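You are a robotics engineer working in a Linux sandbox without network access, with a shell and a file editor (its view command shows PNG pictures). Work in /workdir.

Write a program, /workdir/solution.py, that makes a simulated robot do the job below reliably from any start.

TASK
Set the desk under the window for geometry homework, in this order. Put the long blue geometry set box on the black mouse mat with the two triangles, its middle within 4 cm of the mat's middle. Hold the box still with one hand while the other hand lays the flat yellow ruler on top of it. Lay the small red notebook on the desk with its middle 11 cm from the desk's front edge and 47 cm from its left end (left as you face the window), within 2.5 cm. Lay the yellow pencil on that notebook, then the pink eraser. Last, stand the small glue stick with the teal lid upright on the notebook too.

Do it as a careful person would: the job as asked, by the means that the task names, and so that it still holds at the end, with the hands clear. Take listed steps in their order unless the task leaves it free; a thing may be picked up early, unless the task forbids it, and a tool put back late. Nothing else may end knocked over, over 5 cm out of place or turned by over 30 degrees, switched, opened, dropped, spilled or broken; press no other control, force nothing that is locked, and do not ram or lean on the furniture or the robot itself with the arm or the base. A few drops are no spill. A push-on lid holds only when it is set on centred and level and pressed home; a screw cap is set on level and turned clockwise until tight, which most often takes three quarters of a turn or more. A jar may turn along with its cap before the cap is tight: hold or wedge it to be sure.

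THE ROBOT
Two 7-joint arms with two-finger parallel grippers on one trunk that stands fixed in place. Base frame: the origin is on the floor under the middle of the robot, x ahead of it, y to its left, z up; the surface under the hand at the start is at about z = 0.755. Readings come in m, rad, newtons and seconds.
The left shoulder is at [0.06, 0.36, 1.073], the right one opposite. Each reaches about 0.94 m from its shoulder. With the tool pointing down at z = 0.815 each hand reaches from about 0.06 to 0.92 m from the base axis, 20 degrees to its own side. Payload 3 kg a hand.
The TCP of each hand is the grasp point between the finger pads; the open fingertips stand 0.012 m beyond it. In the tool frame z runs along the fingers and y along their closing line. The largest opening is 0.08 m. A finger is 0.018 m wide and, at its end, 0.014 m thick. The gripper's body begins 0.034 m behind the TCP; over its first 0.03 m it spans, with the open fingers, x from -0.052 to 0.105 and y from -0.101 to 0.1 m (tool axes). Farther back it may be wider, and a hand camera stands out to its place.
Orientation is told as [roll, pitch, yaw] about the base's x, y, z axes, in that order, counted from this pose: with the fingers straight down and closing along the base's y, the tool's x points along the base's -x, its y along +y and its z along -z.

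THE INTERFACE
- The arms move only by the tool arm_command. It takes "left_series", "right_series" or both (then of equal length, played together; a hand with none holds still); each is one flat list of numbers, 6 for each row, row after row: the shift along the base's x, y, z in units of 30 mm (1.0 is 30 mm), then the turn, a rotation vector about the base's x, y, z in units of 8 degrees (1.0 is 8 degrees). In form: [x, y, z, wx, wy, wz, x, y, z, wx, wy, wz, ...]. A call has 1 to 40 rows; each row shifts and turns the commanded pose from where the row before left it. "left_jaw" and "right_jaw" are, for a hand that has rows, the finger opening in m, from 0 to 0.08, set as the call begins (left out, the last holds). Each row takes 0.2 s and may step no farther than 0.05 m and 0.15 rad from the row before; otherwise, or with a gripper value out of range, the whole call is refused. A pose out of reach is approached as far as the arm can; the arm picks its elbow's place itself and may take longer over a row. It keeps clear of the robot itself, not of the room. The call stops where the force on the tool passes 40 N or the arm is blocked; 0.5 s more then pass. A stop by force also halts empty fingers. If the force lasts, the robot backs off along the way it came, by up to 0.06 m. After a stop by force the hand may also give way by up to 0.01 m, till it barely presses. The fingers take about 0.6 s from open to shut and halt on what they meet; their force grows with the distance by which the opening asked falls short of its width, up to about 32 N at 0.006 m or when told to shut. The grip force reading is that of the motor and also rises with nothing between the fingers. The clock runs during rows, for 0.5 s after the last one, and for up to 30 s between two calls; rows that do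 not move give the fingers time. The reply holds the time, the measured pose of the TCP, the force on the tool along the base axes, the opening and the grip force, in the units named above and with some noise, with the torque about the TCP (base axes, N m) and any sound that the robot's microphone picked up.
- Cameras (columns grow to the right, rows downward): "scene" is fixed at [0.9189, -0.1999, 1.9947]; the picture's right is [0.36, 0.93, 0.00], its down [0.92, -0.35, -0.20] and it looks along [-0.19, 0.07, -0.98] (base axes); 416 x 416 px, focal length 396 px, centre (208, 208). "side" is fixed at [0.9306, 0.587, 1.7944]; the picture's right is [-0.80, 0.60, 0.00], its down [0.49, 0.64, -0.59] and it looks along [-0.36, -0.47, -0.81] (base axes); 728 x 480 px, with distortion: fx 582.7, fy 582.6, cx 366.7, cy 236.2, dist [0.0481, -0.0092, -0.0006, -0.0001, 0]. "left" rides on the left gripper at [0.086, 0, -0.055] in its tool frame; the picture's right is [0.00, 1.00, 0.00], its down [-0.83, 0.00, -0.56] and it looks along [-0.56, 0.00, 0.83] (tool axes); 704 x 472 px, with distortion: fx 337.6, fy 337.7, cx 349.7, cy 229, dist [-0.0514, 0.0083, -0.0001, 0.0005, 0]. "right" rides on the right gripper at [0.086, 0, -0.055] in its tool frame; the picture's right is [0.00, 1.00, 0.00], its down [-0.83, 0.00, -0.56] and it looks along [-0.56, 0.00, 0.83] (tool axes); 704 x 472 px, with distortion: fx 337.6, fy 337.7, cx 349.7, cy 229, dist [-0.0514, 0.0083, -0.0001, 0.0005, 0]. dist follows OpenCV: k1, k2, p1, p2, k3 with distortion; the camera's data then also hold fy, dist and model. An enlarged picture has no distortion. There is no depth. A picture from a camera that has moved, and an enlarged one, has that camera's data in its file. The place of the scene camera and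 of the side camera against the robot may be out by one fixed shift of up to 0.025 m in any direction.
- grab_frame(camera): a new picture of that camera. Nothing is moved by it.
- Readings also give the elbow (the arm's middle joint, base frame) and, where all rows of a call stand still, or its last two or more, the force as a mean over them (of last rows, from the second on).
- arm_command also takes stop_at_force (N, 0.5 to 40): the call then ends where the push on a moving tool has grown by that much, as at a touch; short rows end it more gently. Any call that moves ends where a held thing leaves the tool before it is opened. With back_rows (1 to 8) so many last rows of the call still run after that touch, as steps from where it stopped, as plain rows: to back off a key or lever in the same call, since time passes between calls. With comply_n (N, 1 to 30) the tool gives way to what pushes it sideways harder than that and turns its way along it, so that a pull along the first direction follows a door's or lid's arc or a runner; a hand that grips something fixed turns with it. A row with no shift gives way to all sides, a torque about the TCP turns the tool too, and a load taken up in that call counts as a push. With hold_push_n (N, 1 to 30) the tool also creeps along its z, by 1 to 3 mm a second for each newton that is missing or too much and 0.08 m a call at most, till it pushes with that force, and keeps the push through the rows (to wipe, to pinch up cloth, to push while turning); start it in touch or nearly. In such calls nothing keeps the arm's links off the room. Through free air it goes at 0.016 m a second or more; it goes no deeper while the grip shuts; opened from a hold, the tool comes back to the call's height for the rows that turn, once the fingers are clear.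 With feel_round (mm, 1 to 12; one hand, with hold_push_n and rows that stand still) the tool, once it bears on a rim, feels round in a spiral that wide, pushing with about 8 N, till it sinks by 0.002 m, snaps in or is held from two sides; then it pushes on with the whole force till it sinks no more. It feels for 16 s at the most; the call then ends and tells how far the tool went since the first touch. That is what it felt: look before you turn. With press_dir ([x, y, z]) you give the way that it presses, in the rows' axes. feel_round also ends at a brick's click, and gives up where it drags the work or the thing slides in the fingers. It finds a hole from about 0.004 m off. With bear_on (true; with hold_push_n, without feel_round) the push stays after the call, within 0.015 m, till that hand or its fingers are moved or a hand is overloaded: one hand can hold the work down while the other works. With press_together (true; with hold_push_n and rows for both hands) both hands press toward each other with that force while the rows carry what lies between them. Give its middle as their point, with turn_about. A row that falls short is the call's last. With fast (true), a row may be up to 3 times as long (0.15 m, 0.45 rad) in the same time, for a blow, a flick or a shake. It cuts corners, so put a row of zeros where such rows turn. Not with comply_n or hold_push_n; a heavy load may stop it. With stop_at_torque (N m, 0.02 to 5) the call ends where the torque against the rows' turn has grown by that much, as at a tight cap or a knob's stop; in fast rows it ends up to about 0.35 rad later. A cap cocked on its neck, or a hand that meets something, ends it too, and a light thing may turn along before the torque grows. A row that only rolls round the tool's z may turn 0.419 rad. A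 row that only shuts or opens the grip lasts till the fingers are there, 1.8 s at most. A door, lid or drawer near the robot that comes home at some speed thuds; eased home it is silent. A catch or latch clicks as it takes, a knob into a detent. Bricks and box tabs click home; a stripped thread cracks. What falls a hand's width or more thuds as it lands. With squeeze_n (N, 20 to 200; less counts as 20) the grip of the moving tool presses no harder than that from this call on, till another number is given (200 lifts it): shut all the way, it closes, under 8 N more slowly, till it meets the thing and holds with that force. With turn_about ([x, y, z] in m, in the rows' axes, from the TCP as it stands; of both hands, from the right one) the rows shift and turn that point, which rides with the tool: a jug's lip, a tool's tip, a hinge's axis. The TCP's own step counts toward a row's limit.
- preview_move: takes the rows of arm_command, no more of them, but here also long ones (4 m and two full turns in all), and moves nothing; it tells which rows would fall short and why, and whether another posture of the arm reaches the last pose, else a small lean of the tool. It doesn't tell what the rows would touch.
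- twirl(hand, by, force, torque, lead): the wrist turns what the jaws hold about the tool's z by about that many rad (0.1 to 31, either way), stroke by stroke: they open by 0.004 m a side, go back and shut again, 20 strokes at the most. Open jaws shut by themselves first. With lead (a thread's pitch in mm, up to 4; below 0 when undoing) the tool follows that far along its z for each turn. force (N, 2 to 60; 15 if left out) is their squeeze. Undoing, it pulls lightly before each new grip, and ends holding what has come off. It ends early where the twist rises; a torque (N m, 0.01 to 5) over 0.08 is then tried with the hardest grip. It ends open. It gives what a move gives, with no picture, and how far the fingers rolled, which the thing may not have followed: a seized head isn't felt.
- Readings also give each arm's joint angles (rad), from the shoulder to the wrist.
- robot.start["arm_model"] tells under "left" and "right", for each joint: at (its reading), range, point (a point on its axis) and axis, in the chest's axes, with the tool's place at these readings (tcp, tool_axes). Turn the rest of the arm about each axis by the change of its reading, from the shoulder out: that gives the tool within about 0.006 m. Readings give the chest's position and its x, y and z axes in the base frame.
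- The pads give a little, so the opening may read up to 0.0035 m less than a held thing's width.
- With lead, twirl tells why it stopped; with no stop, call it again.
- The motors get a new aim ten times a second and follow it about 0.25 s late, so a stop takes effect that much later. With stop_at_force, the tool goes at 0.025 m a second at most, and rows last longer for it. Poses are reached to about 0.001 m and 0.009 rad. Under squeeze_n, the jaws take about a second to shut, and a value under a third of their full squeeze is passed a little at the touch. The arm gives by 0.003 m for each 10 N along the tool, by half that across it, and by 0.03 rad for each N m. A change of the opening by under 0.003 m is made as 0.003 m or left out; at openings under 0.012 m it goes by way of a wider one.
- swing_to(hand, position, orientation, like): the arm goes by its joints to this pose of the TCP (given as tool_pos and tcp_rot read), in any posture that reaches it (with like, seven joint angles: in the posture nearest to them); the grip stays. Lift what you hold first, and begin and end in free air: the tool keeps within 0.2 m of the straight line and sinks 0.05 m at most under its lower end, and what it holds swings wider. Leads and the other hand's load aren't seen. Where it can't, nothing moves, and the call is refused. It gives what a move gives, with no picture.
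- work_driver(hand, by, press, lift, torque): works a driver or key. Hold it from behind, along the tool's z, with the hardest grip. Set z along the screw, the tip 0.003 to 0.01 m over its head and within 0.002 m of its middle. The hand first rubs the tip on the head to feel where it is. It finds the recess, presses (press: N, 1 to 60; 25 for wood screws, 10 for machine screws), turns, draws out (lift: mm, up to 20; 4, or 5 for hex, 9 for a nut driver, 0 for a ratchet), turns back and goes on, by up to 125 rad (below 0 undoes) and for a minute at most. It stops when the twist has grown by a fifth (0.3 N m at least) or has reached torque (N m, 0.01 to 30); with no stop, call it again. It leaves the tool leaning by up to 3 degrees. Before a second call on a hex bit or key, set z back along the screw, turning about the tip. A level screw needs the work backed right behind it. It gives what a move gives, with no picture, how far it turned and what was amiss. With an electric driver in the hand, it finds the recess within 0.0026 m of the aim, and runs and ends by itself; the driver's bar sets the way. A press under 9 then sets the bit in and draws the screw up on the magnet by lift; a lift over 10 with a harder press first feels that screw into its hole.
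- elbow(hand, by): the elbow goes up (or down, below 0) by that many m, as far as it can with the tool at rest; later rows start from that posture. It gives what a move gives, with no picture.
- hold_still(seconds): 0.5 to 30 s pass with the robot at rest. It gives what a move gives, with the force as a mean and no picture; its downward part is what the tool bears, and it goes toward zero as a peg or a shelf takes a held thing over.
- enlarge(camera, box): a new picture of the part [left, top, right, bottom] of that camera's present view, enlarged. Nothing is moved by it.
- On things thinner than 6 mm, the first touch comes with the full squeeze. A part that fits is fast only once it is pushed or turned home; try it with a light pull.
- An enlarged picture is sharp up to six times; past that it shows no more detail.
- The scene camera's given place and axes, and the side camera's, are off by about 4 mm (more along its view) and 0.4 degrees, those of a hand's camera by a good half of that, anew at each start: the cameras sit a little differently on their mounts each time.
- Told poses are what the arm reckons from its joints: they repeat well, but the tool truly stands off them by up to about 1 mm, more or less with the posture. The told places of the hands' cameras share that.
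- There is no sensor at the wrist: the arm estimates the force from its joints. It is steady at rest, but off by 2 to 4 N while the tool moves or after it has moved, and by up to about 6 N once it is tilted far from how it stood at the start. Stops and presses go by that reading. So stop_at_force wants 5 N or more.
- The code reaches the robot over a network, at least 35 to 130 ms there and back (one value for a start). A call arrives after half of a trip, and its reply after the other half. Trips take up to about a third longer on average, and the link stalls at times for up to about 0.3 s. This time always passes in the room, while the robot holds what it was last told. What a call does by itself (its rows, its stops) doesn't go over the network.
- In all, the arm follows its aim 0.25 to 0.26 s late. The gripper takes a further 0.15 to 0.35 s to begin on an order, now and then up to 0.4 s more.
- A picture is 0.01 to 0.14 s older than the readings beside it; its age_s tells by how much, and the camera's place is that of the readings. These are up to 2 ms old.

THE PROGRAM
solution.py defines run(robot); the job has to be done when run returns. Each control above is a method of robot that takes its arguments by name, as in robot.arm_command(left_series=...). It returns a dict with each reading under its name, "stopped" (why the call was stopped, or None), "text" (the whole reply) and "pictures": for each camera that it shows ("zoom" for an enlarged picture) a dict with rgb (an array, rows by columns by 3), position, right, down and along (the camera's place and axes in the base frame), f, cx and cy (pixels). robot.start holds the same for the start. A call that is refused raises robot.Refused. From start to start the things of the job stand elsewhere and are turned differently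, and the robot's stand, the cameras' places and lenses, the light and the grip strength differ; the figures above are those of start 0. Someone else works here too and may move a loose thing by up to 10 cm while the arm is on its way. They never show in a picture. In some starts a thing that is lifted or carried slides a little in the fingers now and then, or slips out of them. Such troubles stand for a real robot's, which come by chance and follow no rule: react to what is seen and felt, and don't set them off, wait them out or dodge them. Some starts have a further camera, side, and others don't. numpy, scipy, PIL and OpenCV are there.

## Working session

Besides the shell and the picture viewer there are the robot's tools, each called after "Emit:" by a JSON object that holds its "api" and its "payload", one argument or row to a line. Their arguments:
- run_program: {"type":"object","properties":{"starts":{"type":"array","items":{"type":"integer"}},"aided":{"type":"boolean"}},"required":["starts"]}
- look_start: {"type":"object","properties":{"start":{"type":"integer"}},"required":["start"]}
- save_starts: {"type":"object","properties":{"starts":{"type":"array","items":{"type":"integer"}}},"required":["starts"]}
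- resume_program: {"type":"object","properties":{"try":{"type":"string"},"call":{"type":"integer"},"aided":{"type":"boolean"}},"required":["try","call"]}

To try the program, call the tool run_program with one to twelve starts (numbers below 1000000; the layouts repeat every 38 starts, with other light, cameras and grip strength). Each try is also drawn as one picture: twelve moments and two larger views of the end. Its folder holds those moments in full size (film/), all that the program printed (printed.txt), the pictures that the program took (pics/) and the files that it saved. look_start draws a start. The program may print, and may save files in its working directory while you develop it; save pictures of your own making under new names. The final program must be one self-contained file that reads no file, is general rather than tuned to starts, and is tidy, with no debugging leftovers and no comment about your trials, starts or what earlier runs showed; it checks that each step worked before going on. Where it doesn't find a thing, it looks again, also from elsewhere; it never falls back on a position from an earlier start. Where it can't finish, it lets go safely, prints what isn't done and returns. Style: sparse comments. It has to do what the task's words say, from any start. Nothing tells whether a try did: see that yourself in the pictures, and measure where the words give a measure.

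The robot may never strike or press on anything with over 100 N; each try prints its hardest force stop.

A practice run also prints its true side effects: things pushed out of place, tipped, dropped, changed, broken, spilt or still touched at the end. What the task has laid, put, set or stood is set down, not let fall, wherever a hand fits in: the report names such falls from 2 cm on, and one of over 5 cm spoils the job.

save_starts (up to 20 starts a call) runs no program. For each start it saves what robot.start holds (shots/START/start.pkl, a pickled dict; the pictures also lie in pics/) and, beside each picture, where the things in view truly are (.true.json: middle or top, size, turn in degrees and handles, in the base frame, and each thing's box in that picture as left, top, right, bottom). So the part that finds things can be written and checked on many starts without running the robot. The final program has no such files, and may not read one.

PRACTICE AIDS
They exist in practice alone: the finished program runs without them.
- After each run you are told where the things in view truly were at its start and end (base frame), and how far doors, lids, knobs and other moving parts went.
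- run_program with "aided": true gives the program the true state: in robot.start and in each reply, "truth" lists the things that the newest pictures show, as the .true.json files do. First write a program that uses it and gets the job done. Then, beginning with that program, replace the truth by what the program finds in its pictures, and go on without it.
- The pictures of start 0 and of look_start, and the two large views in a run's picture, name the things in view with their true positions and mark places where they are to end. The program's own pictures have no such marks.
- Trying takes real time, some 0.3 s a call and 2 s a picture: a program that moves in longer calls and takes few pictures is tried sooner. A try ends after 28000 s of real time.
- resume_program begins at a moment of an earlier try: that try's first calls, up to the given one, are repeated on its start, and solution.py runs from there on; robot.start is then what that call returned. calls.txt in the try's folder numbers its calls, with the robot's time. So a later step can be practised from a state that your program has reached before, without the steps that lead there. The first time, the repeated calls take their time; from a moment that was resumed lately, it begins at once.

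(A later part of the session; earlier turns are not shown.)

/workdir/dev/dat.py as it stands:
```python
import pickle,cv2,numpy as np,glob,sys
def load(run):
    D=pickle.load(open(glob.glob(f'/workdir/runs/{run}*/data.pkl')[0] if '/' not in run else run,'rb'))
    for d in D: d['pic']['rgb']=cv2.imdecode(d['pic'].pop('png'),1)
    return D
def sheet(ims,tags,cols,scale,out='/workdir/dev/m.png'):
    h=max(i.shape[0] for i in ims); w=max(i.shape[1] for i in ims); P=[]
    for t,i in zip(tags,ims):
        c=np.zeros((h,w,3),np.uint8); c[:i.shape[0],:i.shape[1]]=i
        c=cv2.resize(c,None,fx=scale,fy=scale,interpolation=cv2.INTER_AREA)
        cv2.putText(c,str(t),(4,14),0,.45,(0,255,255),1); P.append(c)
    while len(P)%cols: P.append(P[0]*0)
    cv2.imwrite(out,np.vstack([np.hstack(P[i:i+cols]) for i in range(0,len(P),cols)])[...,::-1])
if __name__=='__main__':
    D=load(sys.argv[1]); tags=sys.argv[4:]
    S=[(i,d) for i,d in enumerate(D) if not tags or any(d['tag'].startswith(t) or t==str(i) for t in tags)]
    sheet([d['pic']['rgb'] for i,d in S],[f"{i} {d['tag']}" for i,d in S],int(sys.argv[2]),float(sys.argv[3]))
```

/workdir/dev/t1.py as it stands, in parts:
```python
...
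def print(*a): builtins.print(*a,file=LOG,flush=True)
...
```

```bash
cd /workdir; grep -n "truth\|!!\|== \|spot notebook\|spot glue\|grip " runs/011_start9/log.txt | cut -c1-220 | head -60
```

```text
11:   9.2      spot notebook [0.611, 0.316] 92 z0.803 err [1.0, -2.0] dz 0 q 0.85 x1.78
15:   9.2      spot glue [0.709, 0.08] -42 z0.755 err [-1.0, 0.0] dz 0 q 0.98 x1.64
20:  14.1      spot notebook [0.61, 0.314] 91 z0.803 err [0.0, -4.0] dz 0 q 0.32 x0.67
24:  14.1      spot glue [0.709, 0.075] 24 z0.755 err [-1.0, -5.0] dz 0 q 0.99 x1.64
34:  22.8 == step box
38:  26.5 grip (19, 0, 0, 0.08, 0.203)
51:  51.4    truth box [0.693, -0.349, 0.797] -> [0.772, -0.121, 0.8] yaw -89.0 tilt 0
54:  51.4 == done box True
55:  51.4 == step ruler
59:  54.1 grip (59, 0.025, 0, 0.052, 0.04)
80: 106.7    truth ruler [0.538, -0.125, 0.756] -> [0.77, -0.145, 0.844] yaw -89.0 tilt 0
83: 106.7 == done ruler True
84: 106.7 == step notebook
88: 114.6      spot notebook [0.61, 0.316] 92 z0.803 err [0.0, -2.0] dz 0 q 0.82 x1.72
95: 127.8    truth notebook [0.61, 0.318, 0.81] -> [0.617, 0.216, 0.81] yaw -1.0 tilt 0
97: 127.8      spot notebook [0.617, 0.213] 89 z0.803 err [0.0, -3.0] dz 0 q 0.97 x2.02
113: 172.3    truth notebook [0.617, 0.216, 0.81] -> [0.593, 0.019, 0.762] yaw 0.0 tilt 0
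115: 172.3      spot notebook [0.594, 0.017] 90 z0.755 err [1.0, -2.0] dz 0 q 0.99 x2.05
117: 172.3 == done notebook True
118: 172.3 == step pencil
123: 180.8 grip (90, 0, 0, 0.026, 0.025)
136: 208.6    truth notebook [0.593, 0.019, 0.762] -> [0.599, 0.019, 0.762] yaw 0.0 tilt 0
137: 208.6    truth pencil [0.62, -0.17, 0.758] -> [0.57, 0.014, 0.772] yaw -90.0 tilt 0
140: 208.6 == done pencil True
141: 208.6 == step eraser
145: 213.1 grip (51, 0, 0, 0.044, 0.18)
158: 240.7    truth eraser [0.692, -0.52, 0.764] -> [0.623, -0.009, 0.777] yaw 90.0 tilt 0
162: 240.7 == done eraser True
163: 240.7 == step glue
167: 249.7      spot glue [0.71, 0.077] -2 z0.755 err [0.0, -3.0] dz 0 q 1.00 x1.67
172: 249.7 grip (-77, 0, 0, 0.056, 0.023)
186: 277.5    truth notebook [0.599, 0.019, 0.762] -> [0.567, 0.003, 0.762] yaw 17.0 tilt 0
187: 277.5    truth pencil [0.57, 0.014, 0.772] -> [0.541, -0.01, 0.772] yaw -73.0 tilt 0
188: 277.5    truth eraser [0.623, -0.009, 0.777] -> [0.598, -0.017, 0.777] yaw 107.0 tilt 0
189: 277.5    truth glue [0.71, 0.08, 0.78] -> [0.618, 0.056, 0.78] yaw -100.0 tilt 0
191: 277.5      spot glue [0.615, 0.053] 2 z0.768 err [-3.0, -3.0] dz 13 q 0.98 x1.63
193: 277.5      spot notebook [0.567, 0.001] 107 z0.755 err [0.0, -2.0] dz 0 q 0.88 x1.84
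196: 277.5 grip (-73, 0, 0, 0.056, 0.04)
202: 293.5 !! Trying again: the glue has moved.
207: 300.6      spot glue [0.619, 0.053] -4 z0.755 err [1.0, -3.0] dz 0 q 1.00 x1.67
210: 300.6 grip (-79, 0, 0, 0.056, 0.026)
223: 326.7    truth glue [0.618, 0.056, 0.78] -> [0.569, 0.038, 0.794] yaw -109.0 tilt 0
225: 326.7      spot glue [0.569, 0.036] 3 z0.768 err [-0.0, -2.0] dz 0 q 0.99 x1.64
226: 326.7 == done glue True
227: 326.7 == step box
232: 334.3 == done box True
233: 334.3 == step ruler
237: 335.8 == done ruler True
238: 335.8 == step notebook
242: 343.7      spot notebook [0.567, 0.0] 107 z0.755 err [0.0, -3.0] dz 0 q 0.75 x1.56
243: 343.7 !! Trying again: there is no room to slide the notebook.
246: 345.6      spot notebook [0.567, 0.0] 107 z0.755 err [0.0, -3.0] dz 0 q 0.75 x1.56
247: 345.6 !! Trying again: there is no room to slide the notebook.
250: 347.4      spot notebook [0.567, 0.0] 107 z0.755 err [0.0, -3.0] dz 0 q 0.75 x1.56
252: 347.4 !! Trying again: there is no room to slide the notebook.
255: 349.2      spot notebook [0.567, 0.0] 107 z0.755 err [0.0, -3.0] dz 0 q 0.75 x1.56
257: 349.2 !! Trying again: there is no room to slide the notebook.
260: 351.1      spot notebook [0.567, 0.0] 107 z0.755 err [0.0, -3.0] dz 0 q 0.74 x1.55
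261: 351.1 !! Trying again: there is no room to slide the notebook.
264: 352.9      spot notebook [0.567, 0.0] 107 z0.755 err [0.0, -3.0] dz 0 q 0.75 x1.56
```

```bash
cd /workdir; sed -n '123,224p' runs/011_start9/log.txt | cut -c1-250
```

```text
 180.8 grip (90, 0, 0, 0.026, 0.025)
 187.5    pick/travel right [0.6175, -0.1651, 0.8016] [0.0, 0.0, 90.0] F [-0.9, 0.4, 2.6] w 0.0258 0.1 
 187.5 pic 17 near_pencil right
 187.5      near pencil [0.622, -0.167] 90 z0.755 err [2.0, 3.0] dz 0 q 0.59 shift [ 0.7 -5.2]
 187.5 pic 18 near_pencil right
 187.5      near pencil [0.623, -0.166] 90 z0.755 err [3.0, 4.0] dz 0 q 0.57 shift [ 0.5 -0.2]
 191.5    pick/touch_down right [0.6227, -0.169, 0.7673] [0.0, 0.0, 90.0] F [-1.8, -0.2, 2.5] w 0.0258 0.0  STOP row 15 (right hand): touch; the commanded pose now  err [0.0, -0.002, 0.005, 0.115, 0.172, -0.184]
 194.3    pick/jaws right [0.6234, -0.1681, 0.7672] [0.0, 0.0, 90.0] F [-2.2, -0.3, 0.7] w 0.0065 23.0 
 196.8    carry/move_loaded right [0.5663, 0.0162, 0.8203] [0.0, 0.0, 90.0] F [-1.0, 0.1, 0.0] w 0.0065 23.4 
 200.8    set_down/touch_down right [0.5671, 0.0167, 0.7805] [0.0, 0.0, 90.0] F [0.7, 0.7, 2.2] w 0.0065 22.4  STOP row 16 (right hand): touch; the commanded pose now  err [0.0, 0.0, 0.005, 0.115, 0.172, -0.101]
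 203.2    release/jaws right [0.5666, 0.016, 0.7806] [0.0, 0.0, 90.0] F [-0.3, 1.4, 1.2] w 0.0224 0.0 
 204.4    set_down/release right [0.5668, 0.0155, 0.8354] [0.0, 0.0, 90.0] F [-0.3, -0.1, 1.7] w 0.0224 0.1 
 208.6    view/travel right [0.5569, 0.0163, 0.9744] [0.0, 15.0, 0.0] F [-1.1, 0.2, 1.3] w 0.0797 0.0 
 208.6    truth notebook [0.593, 0.019, 0.762] -> [0.599, 0.019, 0.762] yaw 0.0 tilt 0
 208.6    truth pencil [0.62, -0.17, 0.758] -> [0.57, 0.014, 0.772] yaw -90.0 tilt 0
 208.6 pic 19 look_pencil right
 208.6      spot pencil [0.568, 0.018] 90 z0.768 err [-2.0, 4.0] dz 0 q 0.73 x1.30
 208.6 == done pencil True
 208.6 == step eraser
 213.1    view/travel right [0.68, -0.5242, 0.973] [0.0, 15.0, 0.0] F [-1.8, 0.4, 2.1] w 0.0797 0.0 
 213.1 pic 20 look_eraser right
 213.1      spot eraser [0.689, -0.524] 51 z0.755 err [-3.0, -4.0] dz 0 q 1.00 x2.00
 213.1 grip (51, 0, 0, 0.044, 0.18)
 217.9    pick/travel right [0.6903, -0.5235, 0.8126] [0.0, 0.0, 51.0] F [-0.6, 1.1, 1.9] w 0.0435 0.2 
 217.9 pic 21 near_eraser right
 217.9      near eraser [0.692, -0.524] 51 z0.755 err [0.0, -4.0] dz 0 q 0.80 shift [ 1.7 -2.1]
 217.9 pic 22 near_eraser right
 217.9      near eraser [0.692, -0.524] 51 z0.755 err [0.0, -4.0] dz 0 q 0.81 shift [-0.2 -0.2]
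 221.8    pick/touch_down right [0.6921, -0.5252, 0.7701] [0.0, 0.0, 51.0] F [-1.0, 0.6, 1.6] w 0.0435 0.0 
 224.7    pick/jaws right [0.692, -0.5252, 0.7701] [0.0, 0.0, 51.0] F [-1.1, 0.5, 1.5] w 0.0241 17.5 
 230.3    carry/move_loaded right [0.6222, -0.0134, 0.8027] [0.0, 0.0, 91.0] F [-1.4, 0.8, 1.2] w 0.0241 17.6 
 232.8    set_down/touch_down right [0.6227, -0.0133, 0.7833] [0.0, 0.0, 90.0] F [-0.7, 1.0, 2.3] w 0.0241 17.4  STOP row 10 (right hand): touch; the commanded pose now  err [0.001, 0.001, 0.005, 0.172, 0.286, 0.071]
 235.3    release/jaws right [0.6227, -0.0133, 0.7833] [0.0, 0.0, 90.0] F [-0.9, 0.9, 2.3] w 0.0401 0.1 
 236.5    set_down/release right [0.6224, -0.0139, 0.8375] [0.0, 0.0, 90.0] F [-0.5, -0.1, 1.2] w 0.0401 0.2 
 240.7    view/travel right [0.6129, -0.0135, 0.9859] [-0.0, 15.0, -0.0] F [-0.4, 0.8, 1.3] w 0.0801 0.1 
 240.7    truth eraser [0.692, -0.52, 0.764] -> [0.623, -0.009, 0.777] yaw 90.0 tilt 0
 240.7 pic 23 look_eraser right
 240.7      spot eraser [0.62, -0.013] 92 z0.768 err [-3.0, -4.0] dz 0 q 0.95 x1.89
 240.7      spot box [0.679, -0.041] 2 z0.758 err [-91.0, 79.0] dz 0 q 0.23 x0.55
 240.7 == done eraser True
 240.7 == step glue
 245.1    park/travel right [0.3606, -0.4783, 1.0498] [0.0, 1.0, 0.0] F [-0.7, 1.2, 0.7] w 0.0801 0.0 
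 249.7    view/travel left [0.6995, 0.0765, 1.0159] [0.0, 15.0, 0.0] F [-0.9, 0.4, 0.6] w 0.0796 0.1 
 249.7 pic 24 look_glue left
 249.7      spot glue [0.71, 0.077] -2 z0.755 err [0.0, -3.0] dz 0 q 1.00 x1.67
 249.7      spot pile [0.662, 0.187] 96 z0.755 err [13.0, -126.0] dz -38 q 0.25 x0.70
 249.7      spot case [0.715, 0.31] 3 z0.803 err [-5.0, -5.0] dz 0 q 0.42 x1.69
 249.7      spot ruler [0.812, -0.196] 90 z0.758 err [42.0, -51.0] dz -85 q 0.38 x0.66
 249.7      spot pencil [0.572, 0.019] 90 z0.768 err [2.0, 5.0] dz 0 q 0.62 x1.10
 249.7 grip (-77, 0, 0, 0.056, 0.023)
 255.5    pick/travel left [0.7093, 0.0783, 0.8566] [0.0, 0.0, -76.0] F [-3.4, 0.3, 0.2] w 0.0554 0.1 
 255.5 pic 25 near_glue left
 255.5      near glue [0.708, 0.08] -116 z0.755 err [-2.0, -0.0] dz 0 q 1.00 shift [-3.  -1.9]
 255.5 pic 26 near_glue left
 255.5      near glue [0.708, 0.08] -114 z0.755 err [-2.0, -0.0] dz 0 q 1.00 shift [0. 0.]
 261.2    pick/touch_down left [0.7073, 0.081, 0.7896] [0.0, 0.0, -76.0] F [-0.2, 1.7, 0.3] w 0.0554 0.1 
 264.6    pick/jaws left [0.7073, 0.081, 0.7894] [0.0, 0.0, -76.0] F [0.0, 1.8, 0.5] w 0.0257 18.2 
 267.2    carry/move_loaded left [0.6046, 0.0541, 0.8236] [0.0, 0.0, -89.0] F [0.5, 0.7, 0.9] w 0.0248 18.4 
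 268.5    set_down/touch_down left [0.6048, 0.0536, 0.8236] [0.0, 0.0, -89.0] F [0.2, 0.4, -0.3] w 0.0247 18.1  STOP row 3 (left hand): touch; the commanded pose now li err [-0.001, 0.001, 0.025, 0.115, 0.229, 0.277]
 269.9    set_down/touch_down left [0.6056, 0.0534, 0.8231] [0.0, 0.0, -89.0] F [0.1, 0.3, -1.5] w 0.0245 16.6  STOP row 4 (left hand): touch; the commanded pose now li err [0.0, 0.001, 0.024, 0.115, 0.229, 0.277]
 272.3    release/jaws left [0.6049, 0.0539, 0.8231] [0.0, 0.0, -89.0] F [0.0, 0.5, -2.0] w 0.0405 0.1 
 273.5    set_down/release left [0.6046, 0.0538, 0.8777] [0.0, 0.0, -89.0] F [0.2, 0.1, -2.4] w 0.0405 0.0 
 277.5    view/travel left [0.5952, 0.0536, 1.0298] [0.0, 15.0, 0.0] F [0.2, 0.0, -1.2] w 0.0801 0.0 
 277.5    truth notebook [0.599, 0.019, 0.762] -> [0.567, 0.003, 0.762] yaw 17.0 tilt 0
 277.5    truth pencil [0.57, 0.014, 0.772] -> [0.541, -0.01, 0.772] yaw -73.0 tilt 0
 277.5    truth eraser [0.623, -0.009, 0.777] -> [0.598, -0.017, 0.777] yaw 107.0 tilt 0
 277.5    truth glue [0.71, 0.08, 0.78] -> [0.618, 0.056, 0.78] yaw -100.0 tilt 0
 277.5 pic 27 look_glue left
 277.5      spot glue [0.615, 0.053] 2 z0.768 err [-3.0, -3.0] dz 13 q 0.98 x1.63
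 277.5      spot box [0.681, -0.044] 184 z0.758 err [-89.0, 76.0] dz 0 q 0.23 x0.54
 277.5      spot notebook [0.567, 0.001] 107 z0.755 err [0.0, -2.0] dz 0 q 0.88 x1.84
 277.5      spot pencil [0.539, 0.0] 107 z0.768 err [-2.0, 10.0] dz 0 q 0.59 x1.05
 277.5      spot eraser [0.599, -0.018] 108 z0.768 err [1.0, -1.0] dz 0 q 0.92 x1.83
 277.5 grip (-73, 0, 0, 0.056, 0.04)
 293.5    pick/travel left [0.6146, 0.0552, 0.8698] [0.0, 0.0, -72.0] F [-1.0, 1.0, 0.0] w 0.0559 0.0 
 293.5 pic 28 near_glue left
 293.5      near glue [0.615, 0.065] -74 z0.768 err [-3.0, 9.0] dz 13 q 0.43 shift [-11.2   3.3]
 293.5 pic 29 near_glue left
 293.5      near glue [0.612, 0.064] -78 z0.768 err [-6.0, 8.0] dz 13 q 0.53 shift [ 0.4 -3.6]
 293.5 !! Trying again: the glue has moved.
 296.0    let_go/jaws left [0.6145, 0.0554, 0.8694] [0.0, 0.0, -72.0] F [-0.8, 1.4, -0.4] w 0.0721 0.0 
 297.2    see_to/let_go left [0.6145, 0.0549, 0.9287] [0.0, 0.0, -72.0] F [0.3, 0.5, -2.9] w 0.0721 0.1 
 300.6    view/travel left [0.6049, 0.0526, 1.0295] [0.0, 15.0, 0.0] F [-1.3, 0.2, -0.7] w 0.0801 0.0 
 300.6 pic 30 look_glue left
 300.6      spot glue [0.619, 0.053] -4 z0.755 err [1.0, -3.0] dz 0 q 1.00 x1.67
 300.6      spot box [0.681, -0.042] 183 z0.758 err [-89.0, 78.0] dz 0 q 0.22 x0.51
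 300.6      spot pencil [0.54, -0.005] 107 z0.768 err [-1.0, 5.0] dz 0 q 0.69 x1.23
 300.6 grip (-79, 0, 0, 0.056, 0.026)
 306.0    pick/travel left [0.6194, 0.0527, 0.8563] [0.0, 0.0, -79.0] F [1.1, 0.1, -1.1] w 0.0559 0.1 
 306.0 pic 31 near_glue left
 306.0      near glue [0.616, 0.056] -106 z0.755 err [-2.0, 0.0] dz 0 q 1.00 shift [-3.5 -2.9]
 306.0 pic 32 near_glue left
 306.0      near glue [0.616, 0.056] -106 z0.755 err [-2.0, 0.0] dz 0 q 1.00 shift [-0.1  0.2]
 311.7    pick/touch_down left [0.616, 0.0557, 0.7896] [0.0, 0.0, -79.0] F [-0.5, 0.2, -0.1] w 0.0559 0.0 
 315.1    pick/jaws left [0.616, 0.0557, 0.7897] [0.0, 0.0, -79.0] F [-0.6, 0.2, 0.0] w 0.026 18.7 
 316.6    carry/move_loaded left [0.5683, 0.039, 0.8233] [0.0, 0.0, -88.0] F [0.8, 0.7, -1.8] w 0.026 18.2 
 319.2    set_down/touch_down left [0.5686, 0.0385, 0.8033] [0.0, 0.0, -88.0] F [1.0, 0.7, -0.6] w 0.026 18.4  STOP row 10 (left hand): touch; the commanded pose now l err [0.0, -0.001, 0.004, 0.115, 0.229, 0.308]
 321.6    release/jaws left [0.5687, 0.0385, 0.8033] [0.0, 0.0, -88.0] F [1.0, 0.8, -0.6] w 0.042 0.1 
 322.9    set_down/release left [0.5683, 0.0392, 0.8577] [0.0, 0.0, -88.0] F [0.2, 2.1, -0.9] w 0.042 0.2 
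 326.7    view/travel left [0.5578, 0.0393, 1.03] [0.0, 15.0, 0.0] F [-0.4, 1.3, -0.5] w 0.0801 0.1 
 326.7    truth glue [0.618, 0.056, 0.78] -> [0.569, 0.038, 0.794] yaw -109.0 tilt 0
 326.7 pic 33 look_glue left
```

View /workdir/runs/011_start9/film.png

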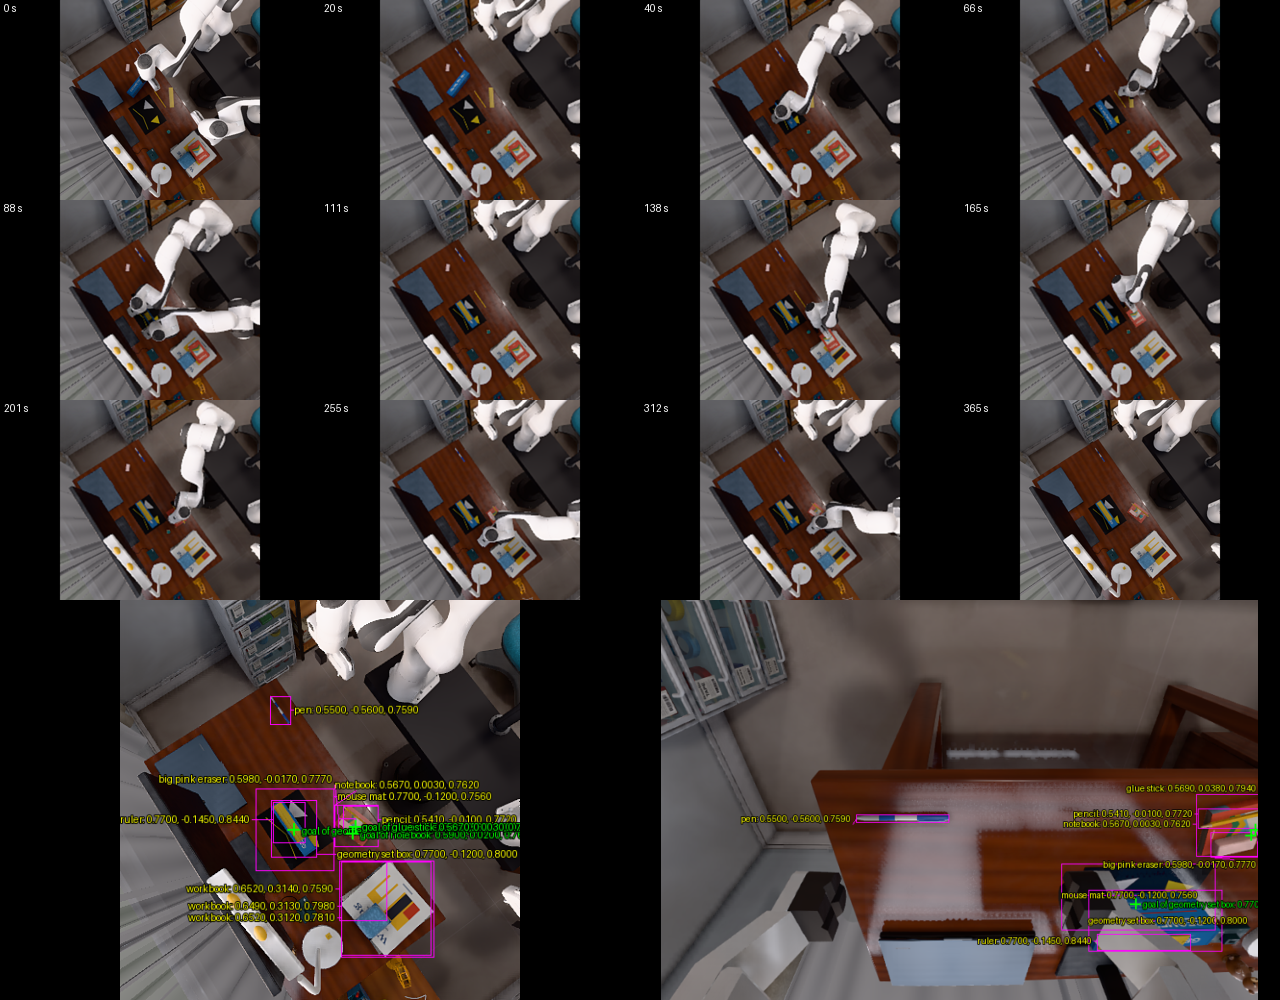

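```bash
cd /workdir; grep -n "truth\|!!\|left the tool" runs/011_start5/log.txt | cut -c1-230; grep -n "truth\|!!" runs/011_start7/log.txt | cut -c1-160 | head -5; cd dev; python dat.py 011_start9 2 0.8 24 25 27 33; python - <<'E'
import json
T=json.load(open('/workdir/shots/9/pics/000_scene.true.json'))
for t in T['things']:
    if t['name'] in('glue stick','glue stick lid','pen','big pink eraser','pencil') or 'laptop' in t['name']: print(t)
print([t['name'] for t in T['things']])
E
```

```text
50:  38.7    carry/move_loaded right [0.6175, -0.2674, 0.8525] [0.0, 0.0, 44.0] F [-0.7, -0.2, -0.1] w 0.0472 0.1  STOP row 5 (right hand): the held thing left the tool; the commanded pose is now the measured one err [-0.153, -0.1
51:  38.7 !! Trying again: the box slipped out.
55:  45.3    truth box [0.581, -0.314, 0.797] -> [0.582, -0.311, 0.797] yaw -147.0 tilt 0
65:  49.9    truth box [0.582, -0.311, 0.797] -> [0.59, -0.34, 0.797] yaw -146.0 tilt 0
70:  49.9 !! Trying again: the box has moved.
91:  81.4    truth box [0.59, -0.34, 0.797] -> [0.772, -0.072, 0.8] yaw -90.0 tilt 0
120: 135.8    truth ruler [0.516, -0.017, 0.756] -> [0.772, -0.097, 0.844] yaw -90.0 tilt 0
134: 155.0    truth notebook [0.61, 0.368, 0.81] -> [0.618, 0.265, 0.81] yaw -1.0 tilt 0
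145: 180.2    lower_notebook/move_loaded right [0.5927, 0.0269, 0.8969] [45.0, 0.0, 0.0] F [1.0, 3.8, 3.4] w 0.0 0.1  STOP row 16 (right hand): the held thing left the tool; the commanded pose is now the measured one err [-0.001, 
146: 180.2 !! Trying again: the notebook slipped out.
151: 191.4    truth notebook [0.618, 0.265, 0.81] -> [0.609, 0.051, 0.762] yaw 2.0 tilt 0
159: 202.5    truth notebook [0.609, 0.051, 0.762] -> [0.593, 0.067, 0.762] yaw 0.0 tilt 0
182: 240.5    truth pencil [0.716, -0.291, 0.758] -> [0.565, 0.058, 0.772] yaw -90.0 tilt 60
198: 263.0    carry/move_loaded right [0.6129, -0.3404, 0.8028] [1.0, 0.0, 90.0] F [0.9, -0.9, 0.1] w 0.0 0.9  STOP row 16 (right hand): the held thing left the tool; the commanded pose is now the measured one err [-0.001, -0.375,
199: 263.0 !! Trying again: the eraser slipped out.
203: 271.6    truth eraser [0.723, -0.458, 0.764] -> [0.605, -0.421, 0.764] yaw 99.0 tilt 0
222: 300.8    truth eraser [0.605, -0.421, 0.764] -> [0.614, 0.034, 0.777] yaw 90.0 tilt 0
249: 337.3    truth glue [0.71, 0.13, 0.78] -> [0.606, 0.102, 0.794] yaw -102.0 tilt 0
293: 379.5 !! The desk is set.
40:  33.4    truth box [0.802, -0.387, 0.797] -> [0.775, -0.421, 0.797] yaw 133.0 tilt 0
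43:  33.4    truth box [0.775, -0.421, 0.797] -> [0.768, -0.431, 0.797] yaw 133.0 tilt 0
46:  33.4 !! Trying again: the box has moved.
50:  41.6    truth box [0.768, -0.431, 0.797] -> [0.743, -0.462, 0.797] yaw 134.0 tilt 0
69:  71.5    truth box [0.743, -0.462, 0.797] -> [0.802, -0.123, 0.8] yaw 105.0 tilt 0
{'name': 'pencil', 'centre': [0.62, -0.17, 0.758], 'size': [0.172, 0.008, 0.007], 'yaw': -90.0, 'tilt': 0, 'foot_top_z': [0.755, 0.762], 'box': [195, 187, 221, 224]}
{'name': 'big pink eraser', 'centre': [0.692, -0.52, 0.764], 'size': [0.06, 0.026, 0.018], 'yaw': 51.0, 'tilt': 0, 'foot_top_z': [0.755, 0.773], 'box': [137, 133, 146, 149]}
{'name': 'glue stick', 'centre': [0.71, 0.08, 0.78], 'size': [0.026, 0.026, 0.051], 'yaw': -90.0, 'tilt': 0, 'foot_top_z': [0.755, 0.806]}
{'name': 'glue stick lid', 'centre': [0.71, 0.08, 0.812], 'size': [0.024, 0.024, 0.011], 'yaw': -90.0, 'tilt': 0, 'foot_top_z': [0.806, 0.817], 'box': [222, 271, 229, 278]}
['geometry set box', 'mouse mat', 'ruler', 'notebook', 'window desk', 'pencil', 'big pink eraser', 'glue stick', 'glue stick lid', 'workbook', 'earphone case', 'workbook', 'workbook', 'workbook', 'workbook', 'workbook']
```

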